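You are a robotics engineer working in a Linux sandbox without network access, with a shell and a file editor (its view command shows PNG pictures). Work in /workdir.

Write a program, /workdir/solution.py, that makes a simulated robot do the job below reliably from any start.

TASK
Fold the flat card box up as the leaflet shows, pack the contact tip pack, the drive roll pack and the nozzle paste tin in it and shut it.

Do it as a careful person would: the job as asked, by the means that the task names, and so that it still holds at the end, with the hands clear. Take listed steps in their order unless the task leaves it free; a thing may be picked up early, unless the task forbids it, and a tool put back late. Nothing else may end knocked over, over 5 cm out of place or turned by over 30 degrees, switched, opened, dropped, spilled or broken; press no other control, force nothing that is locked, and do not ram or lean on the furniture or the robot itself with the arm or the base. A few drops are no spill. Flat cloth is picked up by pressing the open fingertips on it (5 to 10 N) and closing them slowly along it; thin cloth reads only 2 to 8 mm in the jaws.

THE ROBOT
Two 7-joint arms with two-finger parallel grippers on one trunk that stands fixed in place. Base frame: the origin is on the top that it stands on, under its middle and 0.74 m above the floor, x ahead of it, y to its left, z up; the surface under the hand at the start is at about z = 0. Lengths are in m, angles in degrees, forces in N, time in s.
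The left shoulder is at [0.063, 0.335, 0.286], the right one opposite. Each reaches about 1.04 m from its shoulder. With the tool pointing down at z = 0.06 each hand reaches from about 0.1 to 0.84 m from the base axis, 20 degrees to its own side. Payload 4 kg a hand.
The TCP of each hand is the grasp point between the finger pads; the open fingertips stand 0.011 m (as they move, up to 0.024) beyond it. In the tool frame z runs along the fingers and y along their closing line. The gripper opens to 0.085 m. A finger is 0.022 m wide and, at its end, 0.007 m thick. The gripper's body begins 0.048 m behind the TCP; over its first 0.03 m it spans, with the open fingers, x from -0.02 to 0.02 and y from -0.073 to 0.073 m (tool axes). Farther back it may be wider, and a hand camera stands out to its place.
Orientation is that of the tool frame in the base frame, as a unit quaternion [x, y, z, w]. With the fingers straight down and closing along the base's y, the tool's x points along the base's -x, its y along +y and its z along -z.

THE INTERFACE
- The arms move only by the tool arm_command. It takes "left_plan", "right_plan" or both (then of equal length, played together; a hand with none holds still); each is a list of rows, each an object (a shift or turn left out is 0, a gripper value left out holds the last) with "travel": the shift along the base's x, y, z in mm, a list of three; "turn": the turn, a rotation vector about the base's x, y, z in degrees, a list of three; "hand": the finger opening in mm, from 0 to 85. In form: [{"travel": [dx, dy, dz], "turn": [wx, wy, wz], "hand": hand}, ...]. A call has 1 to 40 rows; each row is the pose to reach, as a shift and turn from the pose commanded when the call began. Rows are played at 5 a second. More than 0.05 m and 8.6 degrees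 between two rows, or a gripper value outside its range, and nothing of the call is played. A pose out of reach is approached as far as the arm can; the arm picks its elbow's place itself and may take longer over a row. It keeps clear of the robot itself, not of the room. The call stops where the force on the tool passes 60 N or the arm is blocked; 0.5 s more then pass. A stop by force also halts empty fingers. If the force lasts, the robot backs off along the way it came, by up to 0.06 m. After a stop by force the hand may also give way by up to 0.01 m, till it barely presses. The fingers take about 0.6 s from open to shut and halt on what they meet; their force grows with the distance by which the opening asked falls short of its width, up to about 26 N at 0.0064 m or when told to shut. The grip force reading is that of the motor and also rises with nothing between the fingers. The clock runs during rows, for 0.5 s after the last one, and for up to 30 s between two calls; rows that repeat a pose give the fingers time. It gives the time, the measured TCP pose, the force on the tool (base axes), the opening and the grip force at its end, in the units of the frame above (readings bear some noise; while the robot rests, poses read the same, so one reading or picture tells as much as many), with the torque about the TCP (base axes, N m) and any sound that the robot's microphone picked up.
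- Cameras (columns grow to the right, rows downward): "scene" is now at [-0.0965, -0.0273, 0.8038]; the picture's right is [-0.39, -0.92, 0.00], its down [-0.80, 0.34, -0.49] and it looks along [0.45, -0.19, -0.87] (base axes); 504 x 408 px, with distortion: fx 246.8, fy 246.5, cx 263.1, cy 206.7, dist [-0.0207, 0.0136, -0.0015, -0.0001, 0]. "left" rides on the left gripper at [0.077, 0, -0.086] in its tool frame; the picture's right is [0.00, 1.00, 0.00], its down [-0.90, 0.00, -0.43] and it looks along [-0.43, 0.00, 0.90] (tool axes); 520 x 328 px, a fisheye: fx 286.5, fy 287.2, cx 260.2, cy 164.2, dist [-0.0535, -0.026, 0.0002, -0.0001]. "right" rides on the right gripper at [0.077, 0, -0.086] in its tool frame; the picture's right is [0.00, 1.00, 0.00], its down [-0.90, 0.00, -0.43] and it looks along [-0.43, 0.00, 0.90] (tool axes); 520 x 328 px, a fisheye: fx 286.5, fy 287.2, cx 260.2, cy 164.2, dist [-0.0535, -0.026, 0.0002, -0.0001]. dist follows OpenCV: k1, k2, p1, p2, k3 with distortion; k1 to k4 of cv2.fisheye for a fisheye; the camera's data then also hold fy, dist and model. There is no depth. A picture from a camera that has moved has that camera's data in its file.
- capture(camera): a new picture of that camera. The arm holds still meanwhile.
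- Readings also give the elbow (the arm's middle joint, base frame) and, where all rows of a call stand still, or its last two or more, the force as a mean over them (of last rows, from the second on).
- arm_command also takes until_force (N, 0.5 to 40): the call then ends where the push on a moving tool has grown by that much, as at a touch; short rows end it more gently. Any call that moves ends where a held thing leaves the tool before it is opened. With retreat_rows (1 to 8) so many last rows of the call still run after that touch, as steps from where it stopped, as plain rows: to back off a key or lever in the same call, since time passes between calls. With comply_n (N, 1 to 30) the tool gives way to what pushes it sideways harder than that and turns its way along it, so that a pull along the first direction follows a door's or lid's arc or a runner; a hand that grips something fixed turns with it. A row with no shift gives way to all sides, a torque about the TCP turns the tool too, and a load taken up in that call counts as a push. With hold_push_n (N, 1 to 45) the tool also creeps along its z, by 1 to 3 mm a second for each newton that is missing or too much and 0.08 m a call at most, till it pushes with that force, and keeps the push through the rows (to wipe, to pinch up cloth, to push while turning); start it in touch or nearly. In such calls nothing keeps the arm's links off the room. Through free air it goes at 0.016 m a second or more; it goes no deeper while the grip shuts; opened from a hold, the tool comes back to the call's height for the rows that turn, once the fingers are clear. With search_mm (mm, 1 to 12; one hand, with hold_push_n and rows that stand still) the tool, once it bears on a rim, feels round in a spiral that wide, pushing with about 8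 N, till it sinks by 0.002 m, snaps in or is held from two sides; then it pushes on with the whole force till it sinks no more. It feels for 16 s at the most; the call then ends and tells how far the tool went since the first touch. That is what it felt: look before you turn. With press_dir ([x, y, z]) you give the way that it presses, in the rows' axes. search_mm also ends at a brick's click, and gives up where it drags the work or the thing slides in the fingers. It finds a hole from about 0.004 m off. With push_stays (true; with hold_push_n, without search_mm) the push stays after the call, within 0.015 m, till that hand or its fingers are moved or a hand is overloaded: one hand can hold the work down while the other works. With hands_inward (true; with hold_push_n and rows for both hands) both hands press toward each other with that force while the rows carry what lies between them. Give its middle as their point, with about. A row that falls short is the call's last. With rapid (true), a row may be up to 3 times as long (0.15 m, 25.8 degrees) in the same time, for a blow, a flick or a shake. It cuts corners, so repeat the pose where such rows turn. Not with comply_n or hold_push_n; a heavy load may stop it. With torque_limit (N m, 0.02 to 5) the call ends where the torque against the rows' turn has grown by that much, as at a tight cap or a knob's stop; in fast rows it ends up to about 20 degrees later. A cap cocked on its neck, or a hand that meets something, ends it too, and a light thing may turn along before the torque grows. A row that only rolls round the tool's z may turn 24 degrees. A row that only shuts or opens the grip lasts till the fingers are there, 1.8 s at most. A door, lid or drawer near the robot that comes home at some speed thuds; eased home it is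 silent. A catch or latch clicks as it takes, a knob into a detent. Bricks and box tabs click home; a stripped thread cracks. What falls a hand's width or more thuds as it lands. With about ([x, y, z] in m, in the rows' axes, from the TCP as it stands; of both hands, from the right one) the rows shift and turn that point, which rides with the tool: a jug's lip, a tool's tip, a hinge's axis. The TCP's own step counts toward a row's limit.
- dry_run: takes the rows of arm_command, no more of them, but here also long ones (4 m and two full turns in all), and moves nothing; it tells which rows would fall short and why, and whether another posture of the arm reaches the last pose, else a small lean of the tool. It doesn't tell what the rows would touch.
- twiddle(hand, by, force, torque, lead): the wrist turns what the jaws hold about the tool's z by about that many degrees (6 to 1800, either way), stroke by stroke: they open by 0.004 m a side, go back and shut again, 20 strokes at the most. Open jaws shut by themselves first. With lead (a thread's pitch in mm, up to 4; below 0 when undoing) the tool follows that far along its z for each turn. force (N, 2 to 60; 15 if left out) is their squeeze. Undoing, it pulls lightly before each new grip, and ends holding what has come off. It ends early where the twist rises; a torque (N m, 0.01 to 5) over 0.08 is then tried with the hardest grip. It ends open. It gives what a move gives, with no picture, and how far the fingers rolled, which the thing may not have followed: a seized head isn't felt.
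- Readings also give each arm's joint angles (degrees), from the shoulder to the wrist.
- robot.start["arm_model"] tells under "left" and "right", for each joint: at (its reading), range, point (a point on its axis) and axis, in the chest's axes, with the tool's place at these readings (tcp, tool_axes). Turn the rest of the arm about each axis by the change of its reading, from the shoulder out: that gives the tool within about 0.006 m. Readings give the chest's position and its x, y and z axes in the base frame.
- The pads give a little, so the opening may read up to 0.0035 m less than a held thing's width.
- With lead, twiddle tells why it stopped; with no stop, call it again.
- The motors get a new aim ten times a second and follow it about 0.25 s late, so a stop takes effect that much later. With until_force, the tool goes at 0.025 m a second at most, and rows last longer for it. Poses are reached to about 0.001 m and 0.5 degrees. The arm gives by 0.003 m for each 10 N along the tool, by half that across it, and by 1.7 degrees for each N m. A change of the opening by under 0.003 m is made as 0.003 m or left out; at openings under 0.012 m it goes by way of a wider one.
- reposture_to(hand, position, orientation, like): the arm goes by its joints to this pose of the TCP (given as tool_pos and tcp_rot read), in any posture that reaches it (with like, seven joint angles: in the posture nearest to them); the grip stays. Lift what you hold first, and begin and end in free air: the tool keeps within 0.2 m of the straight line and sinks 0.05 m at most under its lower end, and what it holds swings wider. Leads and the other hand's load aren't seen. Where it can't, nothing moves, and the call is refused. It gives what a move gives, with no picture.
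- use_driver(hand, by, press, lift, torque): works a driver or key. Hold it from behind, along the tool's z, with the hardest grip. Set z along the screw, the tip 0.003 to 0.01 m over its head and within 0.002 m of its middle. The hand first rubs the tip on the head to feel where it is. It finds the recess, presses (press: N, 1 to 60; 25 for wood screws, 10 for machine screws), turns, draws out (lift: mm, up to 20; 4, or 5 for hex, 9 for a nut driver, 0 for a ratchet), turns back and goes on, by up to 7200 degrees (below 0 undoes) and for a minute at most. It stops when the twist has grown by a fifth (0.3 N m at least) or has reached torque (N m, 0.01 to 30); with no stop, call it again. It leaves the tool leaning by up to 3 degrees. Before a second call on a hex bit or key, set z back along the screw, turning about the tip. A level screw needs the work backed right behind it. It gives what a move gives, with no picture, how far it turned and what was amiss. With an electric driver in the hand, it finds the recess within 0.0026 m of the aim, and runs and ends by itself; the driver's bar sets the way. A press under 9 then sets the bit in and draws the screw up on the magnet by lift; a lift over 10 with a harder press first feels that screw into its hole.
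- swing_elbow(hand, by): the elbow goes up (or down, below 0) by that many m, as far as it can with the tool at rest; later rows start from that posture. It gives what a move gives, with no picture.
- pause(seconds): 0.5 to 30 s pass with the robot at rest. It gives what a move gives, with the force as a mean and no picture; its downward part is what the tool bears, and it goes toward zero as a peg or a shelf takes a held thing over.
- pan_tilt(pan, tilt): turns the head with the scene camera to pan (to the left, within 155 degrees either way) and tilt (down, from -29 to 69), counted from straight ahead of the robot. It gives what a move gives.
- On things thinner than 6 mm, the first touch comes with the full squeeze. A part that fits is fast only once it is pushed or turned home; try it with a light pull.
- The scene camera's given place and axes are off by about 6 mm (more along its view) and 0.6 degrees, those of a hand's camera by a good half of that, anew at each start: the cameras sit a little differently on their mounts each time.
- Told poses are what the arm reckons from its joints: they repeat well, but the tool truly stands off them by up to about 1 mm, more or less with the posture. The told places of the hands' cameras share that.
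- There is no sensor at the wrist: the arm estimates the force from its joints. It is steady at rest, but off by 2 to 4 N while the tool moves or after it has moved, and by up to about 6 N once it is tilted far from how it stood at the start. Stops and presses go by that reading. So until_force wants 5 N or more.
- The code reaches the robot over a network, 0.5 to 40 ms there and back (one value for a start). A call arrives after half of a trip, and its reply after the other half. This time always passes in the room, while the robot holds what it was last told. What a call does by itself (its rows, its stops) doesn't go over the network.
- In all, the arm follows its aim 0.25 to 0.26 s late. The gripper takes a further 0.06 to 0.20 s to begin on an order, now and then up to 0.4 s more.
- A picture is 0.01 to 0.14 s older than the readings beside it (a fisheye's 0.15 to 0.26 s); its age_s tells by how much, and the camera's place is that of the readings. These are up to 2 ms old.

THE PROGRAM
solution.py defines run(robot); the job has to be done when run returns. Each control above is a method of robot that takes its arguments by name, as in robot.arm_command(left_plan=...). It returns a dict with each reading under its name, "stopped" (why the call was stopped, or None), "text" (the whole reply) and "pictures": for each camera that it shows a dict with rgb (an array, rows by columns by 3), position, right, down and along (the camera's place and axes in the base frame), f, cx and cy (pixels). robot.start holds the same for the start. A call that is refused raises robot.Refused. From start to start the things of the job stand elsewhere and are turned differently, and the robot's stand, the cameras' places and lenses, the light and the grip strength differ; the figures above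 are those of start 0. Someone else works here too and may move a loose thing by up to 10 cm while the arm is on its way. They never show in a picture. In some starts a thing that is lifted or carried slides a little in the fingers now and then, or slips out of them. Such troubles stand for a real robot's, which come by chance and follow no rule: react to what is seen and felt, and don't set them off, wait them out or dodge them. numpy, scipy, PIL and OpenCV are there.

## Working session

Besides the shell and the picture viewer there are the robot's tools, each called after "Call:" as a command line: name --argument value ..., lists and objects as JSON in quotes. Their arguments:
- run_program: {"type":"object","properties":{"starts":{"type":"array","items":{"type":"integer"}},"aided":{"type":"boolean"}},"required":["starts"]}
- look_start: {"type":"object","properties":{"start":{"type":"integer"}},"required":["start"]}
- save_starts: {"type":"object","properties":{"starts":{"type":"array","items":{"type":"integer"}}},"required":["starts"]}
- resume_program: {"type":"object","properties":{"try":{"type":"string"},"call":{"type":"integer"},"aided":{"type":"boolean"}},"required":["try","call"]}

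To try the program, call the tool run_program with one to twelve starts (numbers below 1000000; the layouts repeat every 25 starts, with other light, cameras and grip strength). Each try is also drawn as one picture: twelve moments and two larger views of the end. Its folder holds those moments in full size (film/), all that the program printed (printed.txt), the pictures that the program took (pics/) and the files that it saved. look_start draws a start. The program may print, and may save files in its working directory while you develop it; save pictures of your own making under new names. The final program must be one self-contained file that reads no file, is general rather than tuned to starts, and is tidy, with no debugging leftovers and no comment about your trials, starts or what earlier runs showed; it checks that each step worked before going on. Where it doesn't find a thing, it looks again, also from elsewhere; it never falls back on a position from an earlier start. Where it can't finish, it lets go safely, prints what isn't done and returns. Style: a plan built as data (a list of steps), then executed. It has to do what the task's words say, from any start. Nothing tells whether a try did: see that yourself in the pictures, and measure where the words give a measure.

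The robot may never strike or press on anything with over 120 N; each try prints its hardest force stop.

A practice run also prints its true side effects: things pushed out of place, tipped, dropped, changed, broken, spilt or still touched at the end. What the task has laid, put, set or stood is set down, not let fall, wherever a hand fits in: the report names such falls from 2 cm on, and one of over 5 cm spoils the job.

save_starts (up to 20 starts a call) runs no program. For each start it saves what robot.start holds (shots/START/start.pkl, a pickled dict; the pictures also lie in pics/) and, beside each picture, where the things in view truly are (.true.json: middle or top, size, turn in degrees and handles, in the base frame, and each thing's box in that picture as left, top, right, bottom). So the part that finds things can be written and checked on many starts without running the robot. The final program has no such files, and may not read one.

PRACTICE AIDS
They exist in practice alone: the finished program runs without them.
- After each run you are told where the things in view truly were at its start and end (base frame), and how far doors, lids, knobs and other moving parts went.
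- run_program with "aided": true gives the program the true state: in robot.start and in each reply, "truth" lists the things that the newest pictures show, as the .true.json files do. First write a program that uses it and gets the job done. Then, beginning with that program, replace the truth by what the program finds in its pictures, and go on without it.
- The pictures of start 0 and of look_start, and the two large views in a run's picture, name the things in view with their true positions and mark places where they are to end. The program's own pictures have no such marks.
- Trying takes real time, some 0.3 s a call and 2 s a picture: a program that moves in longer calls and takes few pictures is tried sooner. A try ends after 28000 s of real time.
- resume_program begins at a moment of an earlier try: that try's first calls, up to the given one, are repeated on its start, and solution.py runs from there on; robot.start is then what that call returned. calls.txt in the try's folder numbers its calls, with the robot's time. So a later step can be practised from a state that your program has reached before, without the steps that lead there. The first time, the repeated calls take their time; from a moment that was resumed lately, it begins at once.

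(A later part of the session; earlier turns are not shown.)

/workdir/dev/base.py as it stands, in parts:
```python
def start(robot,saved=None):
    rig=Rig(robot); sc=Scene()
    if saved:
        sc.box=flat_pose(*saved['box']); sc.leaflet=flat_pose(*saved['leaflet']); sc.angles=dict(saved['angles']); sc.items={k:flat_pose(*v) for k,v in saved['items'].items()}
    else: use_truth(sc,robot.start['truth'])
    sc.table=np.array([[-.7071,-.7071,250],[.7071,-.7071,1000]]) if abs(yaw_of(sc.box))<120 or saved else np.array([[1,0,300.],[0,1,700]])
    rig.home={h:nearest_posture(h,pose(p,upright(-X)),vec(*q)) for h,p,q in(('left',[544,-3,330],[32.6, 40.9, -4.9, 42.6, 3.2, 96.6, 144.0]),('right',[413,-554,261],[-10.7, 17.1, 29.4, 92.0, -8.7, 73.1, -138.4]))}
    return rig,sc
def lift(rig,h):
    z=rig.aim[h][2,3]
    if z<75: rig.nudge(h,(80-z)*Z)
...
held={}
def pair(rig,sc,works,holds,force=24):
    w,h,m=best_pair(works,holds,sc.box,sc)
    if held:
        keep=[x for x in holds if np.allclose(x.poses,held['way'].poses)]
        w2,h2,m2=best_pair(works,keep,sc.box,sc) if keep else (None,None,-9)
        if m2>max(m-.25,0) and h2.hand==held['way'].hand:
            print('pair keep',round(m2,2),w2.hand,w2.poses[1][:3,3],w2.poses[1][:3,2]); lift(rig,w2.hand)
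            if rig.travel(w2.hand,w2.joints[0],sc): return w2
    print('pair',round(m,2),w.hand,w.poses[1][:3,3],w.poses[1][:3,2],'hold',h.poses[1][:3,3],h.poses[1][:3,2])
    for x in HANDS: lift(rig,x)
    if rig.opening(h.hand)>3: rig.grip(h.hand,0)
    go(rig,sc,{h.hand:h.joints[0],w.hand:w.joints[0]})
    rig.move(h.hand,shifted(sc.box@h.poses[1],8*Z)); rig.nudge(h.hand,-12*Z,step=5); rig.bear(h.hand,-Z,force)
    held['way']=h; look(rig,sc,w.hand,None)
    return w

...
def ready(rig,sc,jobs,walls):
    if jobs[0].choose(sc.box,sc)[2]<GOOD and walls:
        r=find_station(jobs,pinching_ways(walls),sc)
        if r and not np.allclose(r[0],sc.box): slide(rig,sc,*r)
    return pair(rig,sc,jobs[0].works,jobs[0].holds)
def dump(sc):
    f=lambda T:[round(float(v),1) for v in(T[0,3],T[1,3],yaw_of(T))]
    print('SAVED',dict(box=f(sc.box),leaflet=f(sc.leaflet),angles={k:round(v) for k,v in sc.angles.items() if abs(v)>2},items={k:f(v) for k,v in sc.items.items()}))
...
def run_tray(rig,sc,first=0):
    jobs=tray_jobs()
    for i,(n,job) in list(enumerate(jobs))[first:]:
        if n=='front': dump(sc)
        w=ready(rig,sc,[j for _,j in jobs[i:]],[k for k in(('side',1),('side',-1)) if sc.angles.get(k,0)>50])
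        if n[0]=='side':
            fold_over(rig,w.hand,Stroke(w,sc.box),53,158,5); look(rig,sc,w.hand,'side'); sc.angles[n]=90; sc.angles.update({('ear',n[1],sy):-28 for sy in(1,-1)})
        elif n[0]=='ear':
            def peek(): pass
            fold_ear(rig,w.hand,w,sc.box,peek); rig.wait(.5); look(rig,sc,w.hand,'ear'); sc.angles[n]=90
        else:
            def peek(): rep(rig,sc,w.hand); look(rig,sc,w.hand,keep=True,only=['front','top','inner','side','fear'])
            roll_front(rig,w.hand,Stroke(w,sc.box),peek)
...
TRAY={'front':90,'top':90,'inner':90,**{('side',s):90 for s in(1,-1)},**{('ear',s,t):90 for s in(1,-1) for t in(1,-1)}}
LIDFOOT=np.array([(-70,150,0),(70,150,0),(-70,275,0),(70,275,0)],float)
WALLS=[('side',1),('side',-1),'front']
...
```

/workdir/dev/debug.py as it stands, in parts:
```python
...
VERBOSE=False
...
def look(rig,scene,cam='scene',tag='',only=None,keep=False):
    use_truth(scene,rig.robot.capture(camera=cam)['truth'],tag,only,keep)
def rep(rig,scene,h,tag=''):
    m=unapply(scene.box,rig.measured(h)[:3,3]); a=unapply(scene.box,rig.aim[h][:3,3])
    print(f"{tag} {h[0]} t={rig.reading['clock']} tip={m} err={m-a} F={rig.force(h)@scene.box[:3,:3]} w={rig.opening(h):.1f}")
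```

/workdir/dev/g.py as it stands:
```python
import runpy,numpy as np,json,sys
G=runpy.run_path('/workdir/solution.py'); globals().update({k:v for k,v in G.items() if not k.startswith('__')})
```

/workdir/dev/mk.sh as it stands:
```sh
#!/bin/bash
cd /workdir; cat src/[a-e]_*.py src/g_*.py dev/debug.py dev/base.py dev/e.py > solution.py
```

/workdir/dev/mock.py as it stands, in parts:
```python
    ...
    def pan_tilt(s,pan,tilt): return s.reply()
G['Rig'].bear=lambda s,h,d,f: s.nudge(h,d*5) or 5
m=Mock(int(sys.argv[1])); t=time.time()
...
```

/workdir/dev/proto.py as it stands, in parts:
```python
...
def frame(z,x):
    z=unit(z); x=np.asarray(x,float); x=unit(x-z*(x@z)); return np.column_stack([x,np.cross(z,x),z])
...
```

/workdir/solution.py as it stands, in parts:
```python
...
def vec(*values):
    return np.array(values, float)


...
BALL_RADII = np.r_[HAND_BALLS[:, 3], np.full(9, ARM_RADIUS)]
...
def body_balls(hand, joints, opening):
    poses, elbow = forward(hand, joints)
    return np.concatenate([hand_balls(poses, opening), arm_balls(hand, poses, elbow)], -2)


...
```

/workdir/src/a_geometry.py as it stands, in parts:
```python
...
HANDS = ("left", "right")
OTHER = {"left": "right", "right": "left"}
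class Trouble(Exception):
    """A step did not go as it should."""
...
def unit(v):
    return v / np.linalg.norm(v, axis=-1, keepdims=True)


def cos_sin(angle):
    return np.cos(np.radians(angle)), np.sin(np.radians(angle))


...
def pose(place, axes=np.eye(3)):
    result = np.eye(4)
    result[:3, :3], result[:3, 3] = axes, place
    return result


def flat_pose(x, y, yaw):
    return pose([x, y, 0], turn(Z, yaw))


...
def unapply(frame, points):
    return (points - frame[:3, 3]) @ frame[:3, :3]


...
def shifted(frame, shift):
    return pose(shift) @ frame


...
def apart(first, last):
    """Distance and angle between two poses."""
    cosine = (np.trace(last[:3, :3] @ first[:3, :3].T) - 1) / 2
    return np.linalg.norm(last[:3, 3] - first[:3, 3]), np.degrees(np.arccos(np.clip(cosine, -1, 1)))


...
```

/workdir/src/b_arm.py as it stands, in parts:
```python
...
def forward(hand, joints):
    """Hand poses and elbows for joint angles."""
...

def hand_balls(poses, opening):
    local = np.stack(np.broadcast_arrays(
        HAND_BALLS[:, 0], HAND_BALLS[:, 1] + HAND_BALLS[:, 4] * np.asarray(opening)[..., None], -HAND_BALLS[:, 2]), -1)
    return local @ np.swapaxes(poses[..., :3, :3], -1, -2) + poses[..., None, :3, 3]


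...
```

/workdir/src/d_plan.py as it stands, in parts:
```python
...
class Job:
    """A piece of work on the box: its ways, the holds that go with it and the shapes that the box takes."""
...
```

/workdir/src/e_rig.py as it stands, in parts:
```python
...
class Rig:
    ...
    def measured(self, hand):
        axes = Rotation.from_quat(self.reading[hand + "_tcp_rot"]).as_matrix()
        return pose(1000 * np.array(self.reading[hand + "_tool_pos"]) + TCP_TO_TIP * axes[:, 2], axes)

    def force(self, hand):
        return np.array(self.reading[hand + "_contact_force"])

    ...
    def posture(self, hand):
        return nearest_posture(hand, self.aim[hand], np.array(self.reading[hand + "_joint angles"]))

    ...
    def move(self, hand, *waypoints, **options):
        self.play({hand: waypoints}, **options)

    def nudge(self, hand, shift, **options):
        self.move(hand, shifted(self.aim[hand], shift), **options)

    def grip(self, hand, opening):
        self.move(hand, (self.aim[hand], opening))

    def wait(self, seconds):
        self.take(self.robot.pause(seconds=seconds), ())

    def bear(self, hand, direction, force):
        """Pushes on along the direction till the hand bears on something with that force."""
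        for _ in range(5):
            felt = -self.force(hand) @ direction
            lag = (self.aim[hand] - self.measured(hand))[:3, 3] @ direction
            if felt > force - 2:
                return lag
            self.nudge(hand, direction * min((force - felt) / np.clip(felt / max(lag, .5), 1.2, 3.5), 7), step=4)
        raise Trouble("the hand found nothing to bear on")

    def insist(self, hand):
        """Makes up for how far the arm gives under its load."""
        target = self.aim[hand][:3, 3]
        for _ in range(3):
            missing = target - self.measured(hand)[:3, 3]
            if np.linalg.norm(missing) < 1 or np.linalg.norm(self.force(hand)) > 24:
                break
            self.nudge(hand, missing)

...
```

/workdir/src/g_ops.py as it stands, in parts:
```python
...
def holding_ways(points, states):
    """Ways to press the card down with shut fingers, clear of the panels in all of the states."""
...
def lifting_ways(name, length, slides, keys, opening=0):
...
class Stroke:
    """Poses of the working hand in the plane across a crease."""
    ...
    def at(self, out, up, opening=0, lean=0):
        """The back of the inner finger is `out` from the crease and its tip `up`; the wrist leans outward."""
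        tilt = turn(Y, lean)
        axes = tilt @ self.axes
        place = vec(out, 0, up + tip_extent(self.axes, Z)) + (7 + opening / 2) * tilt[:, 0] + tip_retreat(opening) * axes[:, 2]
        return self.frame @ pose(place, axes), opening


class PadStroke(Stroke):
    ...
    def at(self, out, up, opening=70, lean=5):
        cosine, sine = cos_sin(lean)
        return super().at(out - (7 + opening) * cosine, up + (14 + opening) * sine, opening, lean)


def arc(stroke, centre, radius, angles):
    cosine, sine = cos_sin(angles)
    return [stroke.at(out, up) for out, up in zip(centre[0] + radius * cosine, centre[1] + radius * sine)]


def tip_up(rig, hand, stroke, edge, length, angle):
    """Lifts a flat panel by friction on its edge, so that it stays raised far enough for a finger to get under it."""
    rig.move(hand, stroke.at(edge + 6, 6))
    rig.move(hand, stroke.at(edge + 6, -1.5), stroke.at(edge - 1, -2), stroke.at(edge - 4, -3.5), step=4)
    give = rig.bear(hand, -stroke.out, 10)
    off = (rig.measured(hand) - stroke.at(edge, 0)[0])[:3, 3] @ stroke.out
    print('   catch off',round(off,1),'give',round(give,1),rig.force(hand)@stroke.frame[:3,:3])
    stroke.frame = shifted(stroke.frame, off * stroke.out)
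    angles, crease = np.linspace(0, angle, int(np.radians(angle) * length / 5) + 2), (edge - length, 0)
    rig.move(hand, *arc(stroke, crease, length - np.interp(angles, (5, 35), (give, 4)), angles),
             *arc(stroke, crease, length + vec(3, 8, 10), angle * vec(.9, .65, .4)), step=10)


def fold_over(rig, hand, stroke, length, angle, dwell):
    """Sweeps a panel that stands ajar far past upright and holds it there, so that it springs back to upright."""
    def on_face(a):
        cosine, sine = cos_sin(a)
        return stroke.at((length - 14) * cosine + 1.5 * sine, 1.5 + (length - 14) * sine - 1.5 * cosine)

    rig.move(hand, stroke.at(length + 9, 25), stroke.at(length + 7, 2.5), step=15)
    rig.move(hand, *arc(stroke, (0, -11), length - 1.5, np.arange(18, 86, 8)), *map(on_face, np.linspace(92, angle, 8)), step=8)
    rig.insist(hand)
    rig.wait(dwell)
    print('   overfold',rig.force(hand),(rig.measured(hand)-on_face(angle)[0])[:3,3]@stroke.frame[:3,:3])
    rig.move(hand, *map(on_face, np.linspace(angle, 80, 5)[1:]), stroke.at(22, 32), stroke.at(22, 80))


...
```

View /workdir/runs/050_start5/film.png

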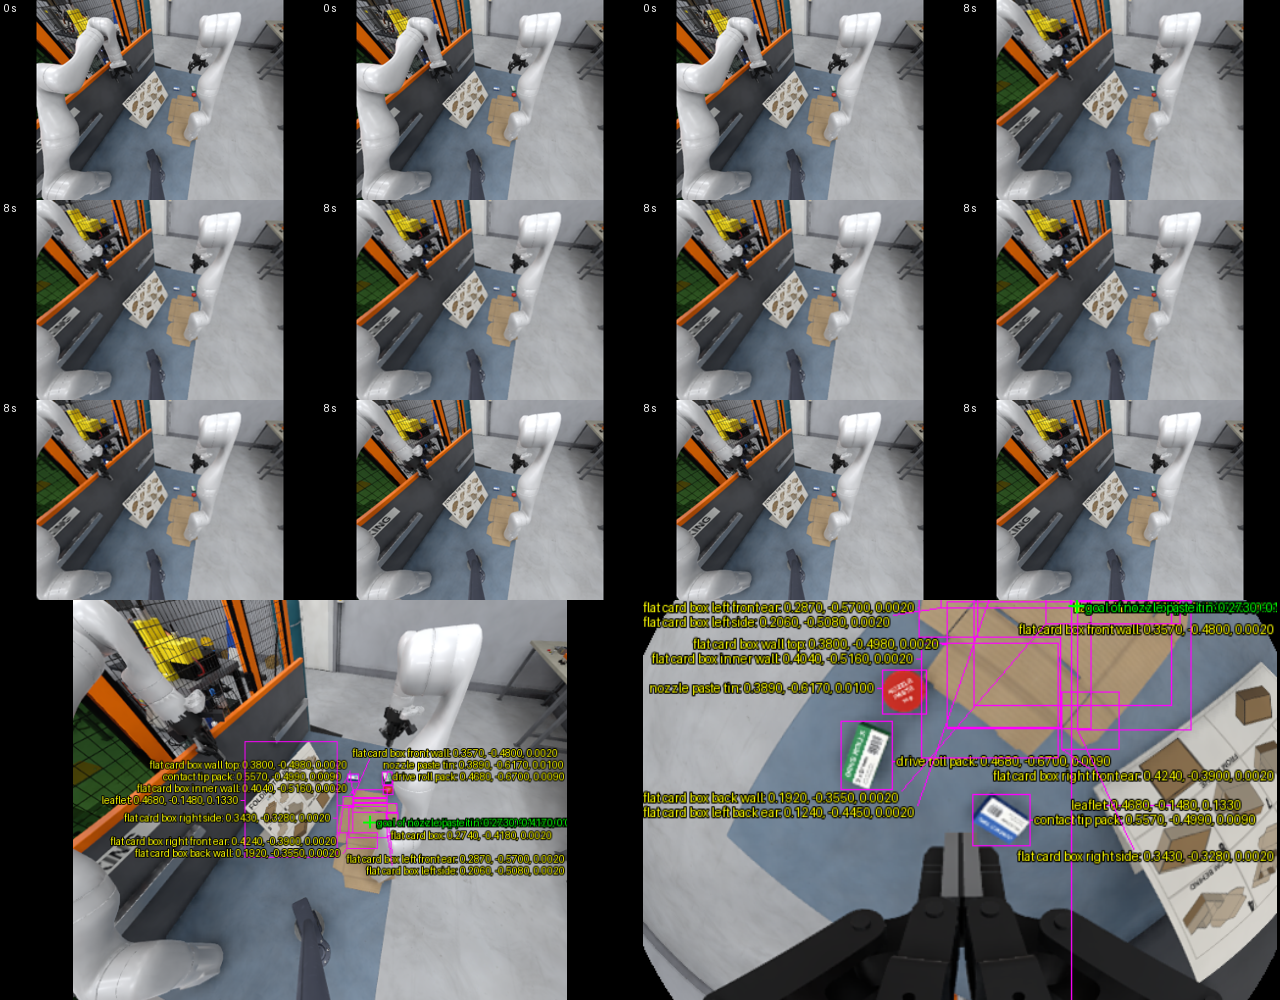

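```bash
cd /workdir && python3 - <<'E'
exec(open('dev/g.py').read())
q=vec(22.6, 27.7, 1.9, 53.6, -16.2, 96.6, 73.9)
b=body_balls('left',q,0); v=(b[:,0]+b[:,1])*.7071+BALL_RADII
for i in np.argsort(-v)[:5]: print(i,b[i],v[i])
E
tail -5 runs/049_start12/calls.txt; cat dev/cam.py; cat runs/049_start12/solution.py | tail -30
```

```text
19 [530.5 143.1 705.5] 530.2931785409187
18 [527.4 130.8 659.2] 515.4034925061901
17 [524.1 118.  611. ] 502.06006955334806
20 [472.5 165.5 696.5] 501.186842052138
16 [520.9 105.2 562.8] 489.71664660050595
322 539.9 s arm_command
323 541.1 s arm_command
324 542.6 s pause
325 542.7 s capture
326 542.7 s capture
import numpy as np, json, cv2
from PIL import Image
def load(path):
    d=json.load(open(path[:-4]+'.json'))
    for k in('position','right','down','along','dist'): d[k]=np.array(d[k],float)
    d['rgb']=np.array(Image.open(path).convert('RGB'))
    return d
def project(c,P):
    P=np.asarray(P,float)-c['position']
    x,y,z=P@c['right'],P@c['down'],P@c['along']
    k=c['dist']
    if c['model']=='fisheye':
        r=np.hypot(x,y)+1e-12; t=np.arctan2(r,z); t2=t*t
        s=t*(1+t2*(k[0]+t2*(k[1]+t2*(k[2]+t2*k[3]))))/r
        u,v=x*s,y*s
        u=np.where(t<1.35,u,1e3)
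    else:
        zz=np.maximum(z,1e-3); a,b=x/zz,y/zz; r2=a*a+b*b
        g=1+r2*(k[0]+r2*(k[1]+r2*k[4]))
        u=a*g+2*k[2]*a*b+k[3]*(r2+2*a*a); v=b*g+k[2]*(r2+2*b*b)+2*k[3]*a*b
    return np.stack([c['cx']+c['f']*u,c['cy']+c['fy']*v],-1)
def ortho(c,o,yaw,xr,yr,res,z):
    ex=np.array([np.cos(yaw),np.sin(yaw),0]); ey=np.array([-np.sin(yaw),np.cos(yaw),0])
    X,Y=np.meshgrid(np.arange(xr[0],xr[1],res),np.arange(yr[1],yr[0],-res))
    P=np.array([o[0],o[1],z])+X[...,None]*ex+Y[...,None]*ey
    uv=project(c,P).astype(np.float32)
    return cv2.remap(c['rgb'],uv[...,0],uv[...,1],cv2.INTER_CUBIC)
            roll_front(rig,w.hand,Stroke(w,sc.box),peek)
S={'box': [281.0, -353.0, 80.0], 'leaflet': [491.0, -63.0, -47.0], 'angles': {}, 'items': {'contact tip pack': [430.0, -714.0, -146.0], 'drive roll pack': [392.0, -583.0, -179.0], 'nozzle paste tin': [612.0, -626.0, -98.0]}}
TRAY={'front':90,'top':90,'inner':90,**{('side',s):90 for s in(1,-1)},**{('ear',s,t):90 for s in(1,-1) for t in(1,-1)}}
LIDFOOT=np.array([(-70,150,0),(70,150,0),(-70,275,0),(70,275,0)],float)
WALLS=[('side',1),('side',-1),'front']
def back_job():
    A=dict(TRAY)
    st=[{**A,'back':b,'lid':l} for b,l in((0,0),(0,40),(46,42),(90,0),(60,0))]
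    keys=[tuple(lid_point(b,l,180)-(35*(b<40),0)) for b,l in((0,0),(0,40),(46,42),(90,0),(50,0))]
    return Job(lifting_ways('back',200,(0,-25,25),keys,70),holding_ways(list(product((-25,0,25),(-25,0,25))),st),st,LIDFOOT)
def lid_jobs():
    A={**TRAY,'flap':40}; pts=list(product((-50,-25,0,25,50),(160,195,230))); jobs=[]
    for n,L,sl in((('wing',1),45,(15,0,30)),(('wing',-1),45,(-15,0,-30)),('flap',45,(0,-25,25))):
        st=[{**A,n:a} for a in(0,45,90,125,160)]
        jobs.append((n,Job(lifting_ways(n,L,sl,[(10,30),(-22,18),(30,80)]),holding_ways(pts,st),st,LIDFOOT))); A[n]=95
    return jobs
def run(robot):
    rig,sc=start(robot,S); sc.box=flat_pose(434,-355,78); sc.angles=dict(TRAY); h='left'
    c=[PadStroke(w,sc.box) for w in lifting_ways('back',200,(-25,),[])]
    pad=min(c,key=lambda s:apart(s.at(255,80,0,0)[0],rig.aim[h])[1]); edge=241.4
    rig.move(h, *[pad.at(edge - 4, 60, 70, 0)] * 3, pad.at(edge, 140, 70, 0)); rig.wait(.5); look(rig,sc,h,'released')
    jobs=lid_jobs()
    for i,(n,job) in enumerate(jobs):
        w=ready(rig,sc,[j for _,j in jobs[i:]],WALLS); st=Stroke(w,sc.box); h=w.hand
        def peek(t): rig.wait(.5); look(rig,sc,h,t,keep=True,only=['back','lid','flap','wing'])
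        peek('held'); rig.grip(h,0)
        if n!='flap': tip_up(rig,h,st,45,45,70); peek('tipped')
        fold_over(rig,h,st,45,160,5); peek('folded')
    for x in HANDS: lift(rig,x)
    rig.nudge(OTHER[h],80*Z); rig.wait(1); look(rig,sc,'scene'); look(rig,sc,h); dump(sc)
```

```bash
cd /workdir
python3 - <<'E'
import re
p='src/b_arm.py'; s=open(p).read()
s=s.replace('''def hand_balls(poses, opening):''','''def compliance(hand, joints):
    """How far the fingertips give under a force, as a matrix in mm for each N."""
    poses = forward(hand, np.vstack([joints, joints + 0.01 * np.eye(7)]))[0]
    levers, axes = (poses[1:, :3, 3] - poses[0, :3, 3]) / np.radians(0.01), poses[0, :3, :3]
    return 0.95e-6 * levers.T @ levers + axes @ np.diag([0.18, 0.18, 0.32]) @ axes.T


def hand_balls(poses, opening):''')
open(p,'w').write(s)
p='src/e_rig.py'; s=open(p).read()
a=s.index('    def bear('); b=s.index('    def insist(')
s=s[:a]+'''    def loaded(self, hand, target, force):
        """The pose to ask for so that the fingertips push with that force when they are at the target."""
        return shifted(target, compliance(hand, self.posture(hand)) @ force)

    def bear(self, hand, target, force, leeway):
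        """Pushes with the force from about the target on, till the fingertips go no further. Gives their pose."""
        direction, here = unit(force), target
        for _ in range(6):
            self.move(hand, self.loaded(hand, here, force), step=5)
            further = (self.measured(hand) - here)[:3, 3] @ direction
            here = shifted(here, further * direction)
            log_bear(self, hand, further, force)
            if abs((here - target)[:3, 3] @ direction) > leeway:
                break
            if abs(further) < 1:
                return here
        raise Trouble("the hand found nothing to bear on where it should be")

'''+s[b:]
open(p,'w').write(s)
p='src/g_ops.py'; s=open(p).read()
a=s.index('def tip_up('); b=s.index('def fold_over(')
s=s[:a]+'''def tip_up(rig, hand, stroke, edge, length, angle):
    """Lifts a flat panel by friction on its edge, so that it stays raised far enough for a finger to get under it."""
    rig.move(hand, stroke.at(edge + 7, 8))
    table = rig.bear(hand, stroke.at(edge + 7, 0)[0], -4 * Z, 6)
    stroke.frame = shifted(stroke.frame, table[:3, 3] - stroke.at(edge + 7, 0)[0][:3, 3])
    rig.move(hand, rig.loaded(hand, stroke.at(edge + 1, 0)[0], -2 * stroke.out - 2 * Z), step=4)
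    caught = rig.bear(hand, stroke.at(edge, 0)[0], -9 * stroke.out - 2.5 * Z, 7)
    off = (caught - stroke.at(edge, 0)[0])[:3, 3] @ stroke.out
    print('   catch off',round(off,1),rig.force(hand)@stroke.frame[:3,:3], 'table',round(stroke.frame[2,3],1))
    stroke.frame = shifted(stroke.frame, off * stroke.out)
    angles, crease = np.linspace(0, angle, int(np.radians(angle) * length / 5) + 2), (edge - length, 0)
    pushes = [-np.interp(a, (5, 35), (9, 6)) * (cos_sin(a)[0] * stroke.out + cos_sin(a)[1] * Z) for a in angles]
    rig.move(hand, *[rig.loaded(hand, point, push) for (point, _), push in zip(arc(stroke, crease, length, angles), pushes)],
             *arc(stroke, crease, length + vec(3, 8, 10), angle * vec(.9, .65, .4)), step=10)


'''+s[b:]
open(p,'w').write(s)
p='dev/debug.py'; s=open(p).read()
s+='''def log_bear(rig,h,further,force):
    if VERBOSE: print('     bear',round(further,1),'want',force,'felt',-rig.force(h))
'''
open(p,'w').write(s)
p='dev/base.py'; s=open(p).read()
s=s.replace("rig.move(h.hand,shifted(sc.box@h.poses[1],8*Z)); rig.nudge(h.hand,-12*Z,step=5); rig.bear(h.hand,-Z,force)","rig.move(h.hand,shifted(sc.box@h.poses[1],6*Z)); rig.bear(h.hand,sc.box@h.poses[1],-force*Z,12)")
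s=s.replace("def pair(rig,sc,works,holds,force=24)","def pair(rig,sc,works,holds,force=30)")
s=s.replace("            fold_over(rig,w.hand,Stroke(w,sc.box),53,158,5)","            st=Stroke(w,sc.box); tip_up(rig,w.hand,st,53,53,70); fold_over(rig,w.hand,st,53,158,5)")
open(p,'w').write(s)
p='dev/mock.py'; s=open(p).read()
s=s.replace("G['Rig'].bear=lambda s,h,d,f: s.nudge(h,d*5) or 5","G['Rig'].bear=lambda s,h,t,f,l: s.move(h,s.loaded(h,t,f)) or t")
open(p,'w').write(s)
E
cat > dev/e.py <<'E'
def run(robot):
    global VERBOSE; VERBOSE=True
    rig,sc=start(robot,S); sc.box=flat_pose(436,-357,79); sc.angles={**TRAY,'back':8,'lid':10,'flap':92,('wing',-1):93}
    A={**TRAY,'flap':92,('wing',-1):93}; n=('wing',1); pts=list(product((-50,-25,0,25,50),(160,195,230)))
    st=[{**A,n:a} for a in(0,45,90,125,160)]
    job=Job(lifting_ways(n,45,(15,0,30),[(10,30),(-22,18),(30,80)]),holding_ways(pts,st),st,LIDFOOT)
    w=ready(rig,sc,[job],WALLS); st=Stroke(w,sc.box); h=w.hand
    def peek(t): rig.wait(.5); look(rig,sc,h,t,keep=True,only=['back','lid','flap','wing'])
    peek('held'); rig.grip(h,0)
    tip_up(rig,h,st,45,45,70); peek('tipped')
    fold_over(rig,h,st,45,160,5); peek('folded')
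    for x in HANDS: lift(rig,x)
    rig.nudge(OTHER[h],80*Z); rig.wait(1); look(rig,sc,'scene'); look(rig,sc,h); dump(sc)
E
dev/mk.sh; tail -12 runs/049_start12/printed.txt
```

```text
  look held MOVED [0. 0.] 0 tilt 10 back=7 flap=49 lid=4
   catch off -2.9 give 5.8 [14.5 -0.5  9.1]
  look tipped Lwing=29 MOVED [0. 0.] 0 tilt 10 back=7 flap=49 lid=4
   overfold [ 2.8 -2.2  2.9] [-0.3  0.2 -0. ]
  look folded Lwing=93 MOVED [ 0.2 -1. ] 0 tilt 10 back=7 flap=49 lid=4
pair 0.68 left [ 25. 332.   3.] [-0.4  0.  -0.9] hold [-25.  160.    5.3] [ 0.   0.2 -1. ]
  look held Lwing=93 MOVED [0. 0.] 0 tilt 9 back=6 flap=49 lid=2
   overfold [1.5 1.7 1.4] [-0.5  0.7 -0.3]
  look folded Lwing=93 MOVED [0. 0.] 0 tilt 9 back=6 flap=92 lid=2
  look  Lbear=92 Lside=90 Lwing=93 Rbear=93 Rside=90 back=8 flap=92 inner=99 lid=10 top=80
  look  Lbear=92 Lside=90 Lwing=93 Rbear=93 Rside=90 back=8 flap=92 inner=99 lid=10 top=80
SAVED {'box': [436.0, -357.0, 79.0], 'leaflet': [491.0, -63.0, -47.0], 'angles': {'front': 90, 'top': 80, 'inner': 99, ('side', 1): 90, ('side', -1): 90, ('ear', 1, 1): 93, ('ear', 1, -1): 90, ('ear', -1, 1): 92, ('ear', -1, -1): 90, 'flap': 92, 'lid': 10, 'back': 8, ('wing', -1): 93}, 'items': {'contact tip pack': [430.0, -714.0, -146.0], 'drive roll pack': [392.0, -583.0, -179.0], 'nozzle paste tin': [612.0, -626.0, -98.0]}}
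```

Call:
resume_program --try "runs/049_start12" --call 326 --aided true

```text
start 12: the program ran to its end; ended at 592 s after 28 calls; force stops 0; side effects: none; picture: runs/051_start12/film.png
truly, at the start (base frame, m): flat card box middle [0.281, -0.35, 0.002], turned 39.0 degrees; contact tip pack middle [0.43, -0.714, 0.009], turned -146.0 degrees; flat card box inside top [0.28, -0.348, 0.003], turned 39.0 degrees; drive roll pack middle [0.392, -0.583, 0.009], turned -179.0 degrees; nozzle paste tin middle [0.612, -0.626, 0.01], turned -98.0 degrees; leaflet middle [0.491, -0.063, 0.133], turned -47.0 degrees; flat card box inner wall middle [0.383, -0.476, 0.002], turned to -0.0 degrees (shut 90.0, open 0.0); flat card box wall top middle [0.365, -0.453, 0.002], turned to -0.0 degrees (shut 90.0, open 0.0); flat card box front wall middle [0.346, -0.43, 0.002], turned to -0.0 degrees (shut 90.0, open 0.0); flat card box right front ear middle [0.434, -0.358, 0.002], turned to -0.0 degrees (shut 90.0, open 0.0); flat card box left front ear middle [0.258, -0.5, 0.002], turned to -0.0 degrees (shut 90.0, open 0.0); flat card box right side middle [0.369, -0.278, 0.002], turned to -0.0 degrees (shut 90.0, open 0.0); flat card box left side middle [0.193, -0.421, 0.002], turned to -0.0 degrees (shut 90.0, open 0.0); flat card box right back ear middle [0.305, -0.199, 0.002], turned to 0.0 degrees (shut 90.0, open 0.0)
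truly, at the end (base frame, m): flat card box middle [0.436, -0.357, 0.002], turned 79.0 degrees; contact tip pack middle [0.43, -0.714, 0.009], turned -146.0 degrees; flat card box inside top [0.435, -0.356, 0.003], turned 79.0 degrees; drive roll pack middle [0.392, -0.583, 0.009], turned -179.0 degrees; nozzle paste tin middle [0.612, -0.626, 0.01], turned -98.0 degrees; flat card box right lid wing middle [0.259, -0.217, 0.029], turned to 0.2 degrees (shut 90.0, open 0.0); flat card box lid flap middle [0.181, -0.306, 0.069], turned to 91.8 degrees (shut 90.0, open 0.0); flat card box lid middle [0.242, -0.318, 0.028], turned to 8.7 degrees (shut 90.0, open 0.0); flat card box left lid wing middle [0.229, -0.398, 0.048], turned to 93.1 degrees (shut 90.0, open 0.0); flat card box right back ear middle [0.377, -0.287, 0.028], turned to 93.1 degrees (shut 90.0, open 0.0); flat card box left back ear middle [0.354, -0.399, 0.028], turned to 91.9 degrees (shut 90.0, open 0.0); flat card box back wall middle [0.335, -0.337, 0.005], turned to 7.3 degrees (shut 90.0, open 0.0); flat card box right side middle [0.453, -0.272, 0.028], turned to 90.1 degrees (shut 90.0, open 0.0); flat card box left side middle [0.42, -0.442, 0.028], turned to 90.1 degrees (shut 90.0, open 0.0); leaflet middle [0.491, -0.063, 0.133], turned -47.0 degrees; flat card box inner wall middle [0.505, -0.37, 0.03], turned to 98.6 degrees (shut 90.0, open 0.0)
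truly, parts that move: flat card box inner wall turns from 90 (shut) to 0 (open) degrees: -0 at the start, -0 to 98.7 on the way, 98.6 at the end; flat card box wall top turns from 90 (shut) to 0 (open) degrees: -0 at the start, -0 to 80.5 on the way, 80.5 at the end; flat card box front wall turns from 90 (shut) to 0 (open) degrees: -0 at the start, -0 to 89.6 on the way, 89.5 at the end; flat card box right front ear turns from 90 (shut) to 0 (open) degrees: -0 at the start, -0 to -0 on the way, -0 at the end; flat card box left front ear turns from 90 (shut) to 0 (open) degrees: -0 at the start, -0 to -0 on the way, -0 at the end; flat card box right side turns from 90 (shut) to 0 (open) degrees: -0 at the start, -0 to 90.2 on the way, 90.1 at the end; flat card box left side turns from 90 (shut) to 0 (open) degrees: -0 at the start, -0 to 90.2 on the way, 90.1 at the end; flat card box right back ear turns from 90 (shut) to 0 (open) degrees: 0 at the start, 0 to 93.3 on the way, 93.1 at the end
pair 0.91 left [141. 200.   3.] [ 0.  0. -1.] hold [-25.  160.    7.8] [ 0.   0.4 -0.9]
  stride right 545.4 [ -8.  29.  -0. 121.  -2.  56.  -2.] off [ 0. -0.  0.  0. -0.  0.  0.]
  stride left 552.1 [ 72.  31.   0.  92. -11.  45. -23.] off [-2.  0. -2. -0.  1. -0. -1.]
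  stride left 556.5 [70. 37. -0. 86. -5. 51. 50.] off [-0.  0. -0. -0.  0.  0. -0.]
  stride left 560.8 [ 68.  44.  -0.  80.   0.  56. 123.] off [-2.  0. -3. -0.  2.  0. -1.]
     bear 0.9 want [ -0.  -0. -30.] felt [ -0.8  -1.1 -28.1]
  look held Lwing=93 MOVED [0. 0.] 0 tilt 8 back=7 flap=92 lid=2
     bear 0.2 want [-0. -0. -4.] felt [-0.8 -0.3 -2.6]
     bear 0.6 want [-1.7 -8.8 -2.5] felt [-2.2 -8.  -1. ]
   catch off -0.6 [ 8.3 -0.6  1. ] table -0.2
  look tipped Lwing=93 MOVED [0. 0.] 0 tilt 8 back=7 flap=92 lid=2
   overfold [ 0.5  0.6 -1.5] [0.4 0.3 0.3]
  look folded Lwing=93 MOVED [0. 0.] 0 tilt 8 back=7 flap=92 lid=2
  look  Lbear=92 Lside=90 Lwing=93 Rbear=93 Rside=90 back=7 flap=92 lid=9 top=80
  look  Lbear=92 Lside=90 Lwing=93 Rbear=93 Rside=90 back=7 flap=92 lid=9 top=80
SAVED {'box': [436.0, -357.0, 79.0], 'leaflet': [491.0, -63.0, -47.0], 'angles': {'front': 90, 'top': 80, 'inner': 99, ('side', 1): 90, ('side', -1): 90, ('ear', 1, 1): 93, ('ear', 1, -1): 90, ('ear', -1, 1): 92, ('ear', -1, -1): 90, 'back': 7, 'lid': 9, 'flap': 92, ('wing', -1): 93}, 'items': {'contact tip pack': [430.0, -714.0, -146.0], 'drive roll pack': [392.0, -583.0, -179.0], 'nozzle paste tin': [612.0, -626.0, -98.0]}}
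```

```bash
cd /workdir && ls runs/051_start12/pics runs/051_start12/film; cat runs/051_start12/calls.txt | tail -30; python3 - <<'E'
import json,numpy as np
exec(open('dev/g.py').read())
B=flat_pose(436,-357,79)
for l in open('runs/051_start12/contact.txt'):
    d=json.loads(l)
    if d['h']=='left': print(unapply(B,np.array(d['aim'])[:3,3]),unapply(B,np.array(d['m'])[:3,3]),np.array(d['F'])@B[:3,:3],d['stop'])
E
```

```text
runs/051_start12/film:
00_404s.png
01_429s.png
02_429s.png
03_454s.png
04_478s.png
05_506s.png
06_506s.png
07_536s.png
08_564s.png
09_592s.png
10_592s.png
11_592s.png

runs/051_start12/pics:
379_left.json
379_left.png
386_left.json
386_left.png
389_left.json
389_left.png
397_left.json
397_left.png
403_left.json
403_left.png
407_scene.json
407_scene.png
408_left.json
408_left.png
325 542.7 s capture
326 542.7 s capture
327 545.4 s reposture_to
328 552.1 s reposture_to
329 556.5 s reposture_to
330 560.8 s reposture_to
331 561.9 s arm_command
332 563.2 s arm_command
333 563.3 s capture
334 564.3 s pause
335 564.4 s capture
336 565.1 s arm_command
337 566.3 s arm_command
338 567.4 s arm_command
339 568.5 s arm_command
340 569.5 s arm_command
341 573.4 s arm_command
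342 574.5 s pause
343 574.5 s capture
344 575.7 s arm_command
345 579.8 s arm_command
346 585.4 s pause
347 587.4 s arm_command
348 588.5 s pause
349 588.5 s capture
350 589.7 s arm_command
351 590.8 s arm_command
352 592.3 s pause
353 592.4 s capture
354 592.4 s capture
[ 24.6 303.2  84.4] [ 24.6 303.1  84.5] [ 0.7 -1.  -2.2] None
[ 97.6 273.8 151.3] [ 97.5 273.3 151.9] [ 0.9  0.9 -2.3] None
[116.2 237.4 115.1] [116.4 237.2 114.8] [ 0.7 -0.6 -0.4] None
[141. 200.  80.] [140.9 200.   80.2] [ 0.4 -0.6 -1.6] None
[141. 200.  80.] [140.9 200.   80.3] [ 0.6 -0.6 -1.7] None
[141. 200.  80.] [140.9 200.   80.3] [ 0.5 -0.6 -1.7] None
[141. 200.  80.] [140.9 200.   80.3] [ 0.6 -0.7 -1.7] None
[141. 200.  80.] [140.9 200.   80.3] [ 0.6 -0.7 -1.7] None
[140.8 201.    8. ] [141.3 201.2   7.9] [ 0.6 -0.4 -0.5] None
[141.7 201.6  -2.6] [141.7 201.3  -0.2] [ 0.4 -0.7  2.6] None
[133.8 201.4  -1.1] [134.2 200.9  -0.2] [ 2.3 -2.1  2.1] None
[128.  202.1   0.2] [133.2 201.4   0. ] [ 8.3 -0.6  1. ] None
[136.8 201.   25.6] [137.1 201.1  25.8] [-0.5 -1.2 -0.6] None
[136.8 201.   25.6] [136.6 200.9  26.3] [-0.6 -1.3 -0.6] None
[140.3 201.    2.3] [140.2 201.    2.4] [-0.5  0.2 -0.7] None
[ 59.6 201.   13.3] [ 59.9 201.7  13.1] [ 0.2 -0.7 -1.4] None
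[ 59.6 201.   13.3] [ 60.  201.3  13.6] [ 0.7 -0.4 -1.5] None
[110.3 201.   79.8] [110.2 200.4  80.5] [-0.1 -0.6 -1.6] None
[110.3 201.   79.8] [110.2 200.5  80.2] [ 0.  -0.6 -1.5] None
[110.3 201.   79.8] [110.1 200.5  80.1] [-0.  -0.5 -1.5] None
[110.3 201.   79.8] [110.2 200.5  80.1] [ 0.  -0.6 -1.6] None
[110.3 201.   79.8] [110.2 200.5  80.1] [-0.  -0.5 -1.6] None
```

```bash
cd /workdir && python3 dev/sheet.py 2 runs/051_start12/pics/389_left.png runs/051_start12/pics/397_left.png runs/051_start12/pics/403_left.png runs/051_start12/pics/408_left.png; cat dev/sheet.py
```

```text
(1040, 656)
import sys,glob,numpy as np
from PIL import Image,ImageDraw
fs=[f for a in sys.argv[2:] for f in sorted(glob.glob(a))]; n=int(sys.argv[1])
ims=[Image.open(f).convert('RGB') for f in fs]; w=max(i.width for i in ims); h=max(i.height for i in ims)
S=Image.new('RGB',(w*n,h*((len(ims)+n-1)//n)))
for k,(i,f) in enumerate(zip(ims,fs)):
    ImageDraw.Draw(i).text((3,3),f.split('/')[-1],fill=(0,255,0)); S.paste(i,(w*(k%n),h*(k//n)))
S.save('/workdir/pics/v.png'); print(S.size)
```

View /workdir/pics/v.png

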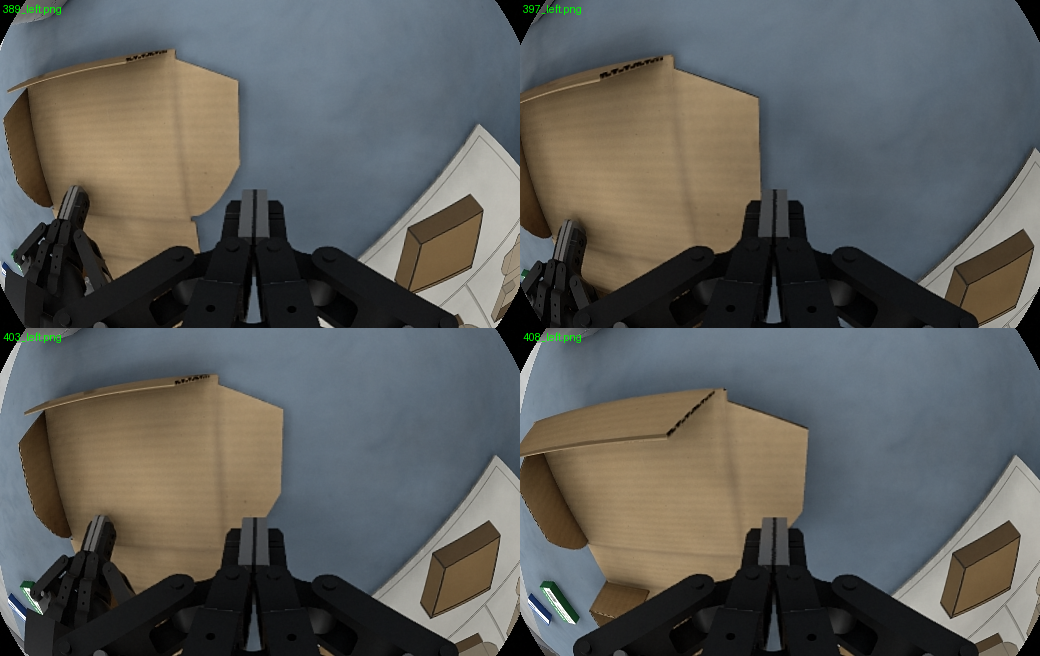

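```bash
cd /workdir && cat > dev/e.py <<'E'
def run(robot):
    global VERBOSE; VERBOSE=True
    rig,sc=start(robot,S); sc.box=flat_pose(436,-357,79); h='left'
    rig.aim['right']=rig.loaded('right',rig.measured('right'),-28*Z)
    c=[Stroke(w,sc.box) for w in lifting_ways(('wing',1),45,(0,),[])]
    st=min(c,key=lambda s:apart(s.at(45,0)[0],rig.aim[h])[1])
    for F in (9,13):
        rig.move(h,st.at(52,10)); rig.move(h,rig.loaded(h,st.at(52,-.2)[0],-4*Z),step=4); rig.move(h,rig.loaded(h,st.at(46,-.2)[0],-2*Z-2*st.out),step=4)
        rig.move(h,rig.loaded(h,st.at(44.4,-.2)[0],-2.5*Z-F*st.out),step=4); rep(rig,sc,h,'caught')
        for a in (0,2,4,6,9,12,16,20):
            rig.move(h,rig.loaded(h,arc(st,(0,0),44.4,np.array([a]))[0][0],-F*(cos_sin(a)[0]*st.out+cos_sin(a)[1]*Z))); rep(rig,sc,h,a)
            if a in (6,20): look(rig,sc,h,keep=True,only=['Rwing','lid','back'])
        rig.move(h,st.at(54,20))
E
dev/mk.sh
```

```text
(no output)
```

Call:
resume_program --try "runs/051_start12" --call 337 --aided true

```text
start 12: the program ran to its end; ended at 588 s after 30 calls; force stops 0; side effects: spares box lid is still touched; picture: runs/052_start12/film.png
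truly, at the start (base frame, m): flat card box middle [0.281, -0.35, 0.002], turned 39.0 degrees; contact tip pack middle [0.43, -0.714, 0.009], turned -146.0 degrees; flat card box inside top [0.28, -0.348, 0.003], turned 39.0 degrees; drive roll pack middle [0.392, -0.583, 0.009], turned -179.0 degrees; nozzle paste tin middle [0.612, -0.626, 0.01], turned -98.0 degrees; leaflet middle [0.491, -0.063, 0.133], turned -47.0 degrees; flat card box inner wall middle [0.383, -0.476, 0.002], turned to -0.0 degrees (shut 90.0, open 0.0); flat card box wall top middle [0.365, -0.453, 0.002], turned to -0.0 degrees (shut 90.0, open 0.0); flat card box front wall middle [0.346, -0.43, 0.002], turned to -0.0 degrees (shut 90.0, open 0.0); flat card box right front ear middle [0.434, -0.358, 0.002], turned to -0.0 degrees (shut 90.0, open 0.0); flat card box left front ear middle [0.258, -0.5, 0.002], turned to -0.0 degrees (shut 90.0, open 0.0); flat card box right side middle [0.369, -0.278, 0.002], turned to -0.0 degrees (shut 90.0, open 0.0); flat card box left side middle [0.193, -0.421, 0.002], turned to -0.0 degrees (shut 90.0, open 0.0); flat card box right back ear middle [0.305, -0.199, 0.002], turned to 0.0 degrees (shut 90.0, open 0.0)
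truly, at the end (base frame, m): flat card box middle [0.435, -0.357, 0.014], turned 79.0 degrees; contact tip pack middle [0.43, -0.714, 0.009], turned -146.0 degrees; flat card box inside top [0.433, -0.356, 0.015], turned 79.0 degrees; drive roll pack middle [0.392, -0.583, 0.009], turned -179.0 degrees; nozzle paste tin middle [0.612, -0.626, 0.01], turned -98.0 degrees; flat card box right lid wing middle [0.255, -0.217, 0.002], turned to 0.6 degrees (shut 90.0, open 0.0); flat card box back wall middle [0.335, -0.337, 0.002], turned to 6.7 degrees (shut 90.0, open 0.0); flat card box lid middle [0.239, -0.318, 0.001], turned to 1.6 degrees (shut 90.0, open 0.0); flat card box left lid wing middle [0.22, -0.397, 0.022], turned to 93.1 degrees (shut 90.0, open 0.0); flat card box left back ear middle [0.35, -0.398, 0.03], turned to 91.9 degrees (shut 90.0, open 0.0); flat card box right back ear middle [0.373, -0.286, 0.03], turned to 93.1 degrees (shut 90.0, open 0.0); flat card box lid flap middle [0.169, -0.305, 0.024], turned to 91.8 degrees (shut 90.0, open 0.0); flat card box left side middle [0.415, -0.441, 0.04], turned to 90.1 degrees (shut 90.0, open 0.0); flat card box right side middle [0.448, -0.271, 0.04], turned to 90.1 degrees (shut 90.0, open 0.0); flat card box inner wall middle [0.499, -0.369, 0.051], turned to 98.6 degrees (shut 90.0, open 0.0); flat card box wall top middle [0.499, -0.369, 0.077], turned to 80.5 degrees (shut 90.0, open 0.0)
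truly, parts that move: flat card box inner wall turns from 90 (shut) to 0 (open) degrees: -0 at the start, -0 to 98.6 on the way, 98.6 at the end; flat card box wall top turns from 90 (shut) to 0 (open) degrees: -0 at the start, -0 to 80.5 on the way, 80.5 at the end; flat card box front wall turns from 90 (shut) to 0 (open) degrees: -0 at the start, -0 to -0 on the way, -0 at the end; flat card box right front ear turns from 90 (shut) to 0 (open) degrees: -0 at the start, -0 to -0 on the way, -0 at the end; flat card box left front ear turns from 90 (shut) to 0 (open) degrees: -0 at the start, -0 to -0 on the way, -0 at the end; flat card box right side turns from 90 (shut) to 0 (open) degrees: -0 at the start, -0 to 90.1 on the way, 90.1 at the end; flat card box left side turns from 90 (shut) to 0 (open) degrees: -0 at the start, -0 to 90.2 on the way, 90.1 at the end; flat card box right back ear turns from 90 (shut) to 0 (open) degrees: 0 at the start, 0 to 93.1 on the way, 93.1 at the end
caught l t=570.4 tip=[133.  200.3  -0.2] err=[ 5.4 -0.9 -0.4] F=[9.3 1.4 0.8] w=0.0
0 l t=571.2 tip=[133.  200.3   0.3] err=[ 5.9 -0.6 -1.8] F=[ 9.1  1.  -1.3] w=0.0
2 l t=571.9 tip=[133.1 200.3   1.2] err=[ 5.9 -0.6 -2.2] F=[ 8.8  0.9 -1.6] w=0.0
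4 l t=572.6 tip=[132.7 200.3   2.8] err=[ 5.5 -0.6 -1.9] F=[ 9.4  1.4 -2.7] w=0.0
6 l t=573.4 tip=[132.8 200.3   4.3] err=[ 5.6 -0.6 -1.8] F=[ 8.3 -0.1 -2.7] w=0.0
  look  MOVED [-0.2  1. ] 0 tilt 8 Rwing=6 back=7 lid=2
9 l t=574.2 tip=[132.4 200.4   5.8] err=[ 5.5 -0.7 -2.2] F=[ 9.  -0.1 -1.8] w=0.0
12 l t=574.9 tip=[132.2 200.6   8. ] err=[ 5.5 -0.5 -2. ] F=[ 8.7 -1.2 -3. ] w=0.0
16 l t=575.7 tip=[131.9 200.6   9.9] err=[ 5.7 -0.6 -2.6] F=[ 8.6 -0.7 -3.3] w=0.0
20 l t=576.4 tip=[124.8 200.8  15.9] err=[-0.7 -0.4  0.9] F=[-1.3 -0.2 -1.3] w=0.0
  look  MOVED [-0.2  1. ] 0 tilt 8 back=7 lid=2
caught l t=581.7 tip=[132.7 200.5  -0.1] err=[ 7.9 -1.  -1.2] F=[10.9 -0.1 -0.6] w=0.0
0 l t=582.4 tip=[132.7 200.3   0.7] err=[ 8.4 -0.9 -2.3] F=[10.4 -0.5 -1.4] w=0.0
2 l t=583.2 tip=[132.5 200.5   1.8] err=[ 8.1 -0.8 -2.4] F=[10.9 -0.8 -2.2] w=0.0
4 l t=583.9 tip=[132.4 200.5   2.9] err=[ 8.  -0.8 -2.6] F=[10.3  0.1 -1.3] w=0.0
6 l t=584.6 tip=[132.5 200.5   3.8] err=[ 8.1 -0.9 -2.9] F=[10.2 -0.1 -2.2] w=0.0
  look  MOVED [-0.2  1. ] 0 tilt 8 Rwing=5 back=7 lid=2
9 l t=585.4 tip=[132.  200.7   6. ] err=[ 7.6 -0.8 -2.5] F=[10.2  0.6 -3.2] w=0.0
12 l t=586.2 tip=[131.5 200.8   7.8] err=[ 7.3 -0.8 -2.5] F=[ 9.4  0.2 -3. ] w=0.0
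16 l t=586.9 tip=[131.3 200.5   9.4] err=[ 7.5 -1.2 -3.3] F=[10.6  0.  -3.3] w=0.0
20 l t=587.6 tip=[130.6 200.6  12.1] err=[ 7.3 -1.2 -2.9] F=[ 9.1 -0.8 -3.6] w=0.0
  look  MOVED [-0.2  1. ] 0 tilt 8 Rwing=16 back=7 lid=2
```

```bash
cd /workdir
python3 - <<'E'
p='src/g_ops.py'; s=open(p).read()
s=s.replace("caught = rig.bear(hand, stroke.at(edge, 0)[0], -9 * stroke.out - 2.5 * Z, 7)","caught = rig.bear(hand, stroke.at(edge, 0)[0], -15 * stroke.out - 3 * Z, 9)")
s=s.replace("angles, crease = np.linspace(0, angle, int(np.radians(angle) * length / 5) + 2), (edge - length, 0)","angles, crease = angle * np.linspace(0, 1, 18) ** 1.3, (edge - length, 0)")
s=s.replace("-np.interp(a, (5, 35), (9, 6))","-np.interp(a, (20, 50), (15, 8))")
s=s.replace("*arc(stroke, crease, length + vec(3, 8, 10), angle * vec(.9, .65, .4)), step=10)","*arc(stroke, crease, length + vec(3, 8, 10), angle * vec(.9, .65, .4)), step=14)")
open(p,'w').write(s)
p='dev/base.py'; s=open(p).read()
s=s.replace("force=30)","force=34)")
open(p,'w').write(s)
E
cat > dev/e.py <<'E'
def run(robot):
    global VERBOSE; VERBOSE=True
    rig,sc=start(robot,S); sc.box=flat_pose(436,-357,79); h='left'
    rig.aim['right']=rig.loaded('right',rig.measured('right'),-28*Z)
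    c=[Stroke(w,sc.box) for w in lifting_ways(('wing',1),45,(15,),[])]
    st=min(c,key=lambda s:apart(s.at(45,0)[0],rig.aim[h])[1])
    def peek(t): rig.wait(.5); look(rig,sc,h,t,keep=True,only=['back','lid','flap','wing'])
    tip_up(rig,h,st,45,45,70); peek('tipped')
    fold_over(rig,h,st,45,160,5); peek('folded')
    for x in HANDS: lift(rig,x)
    rig.nudge(OTHER[h],80*Z); rig.wait(1); look(rig,sc,'scene'); look(rig,sc,h); dump(sc)
E
dev/mk.sh
```

```text
(no output)
```

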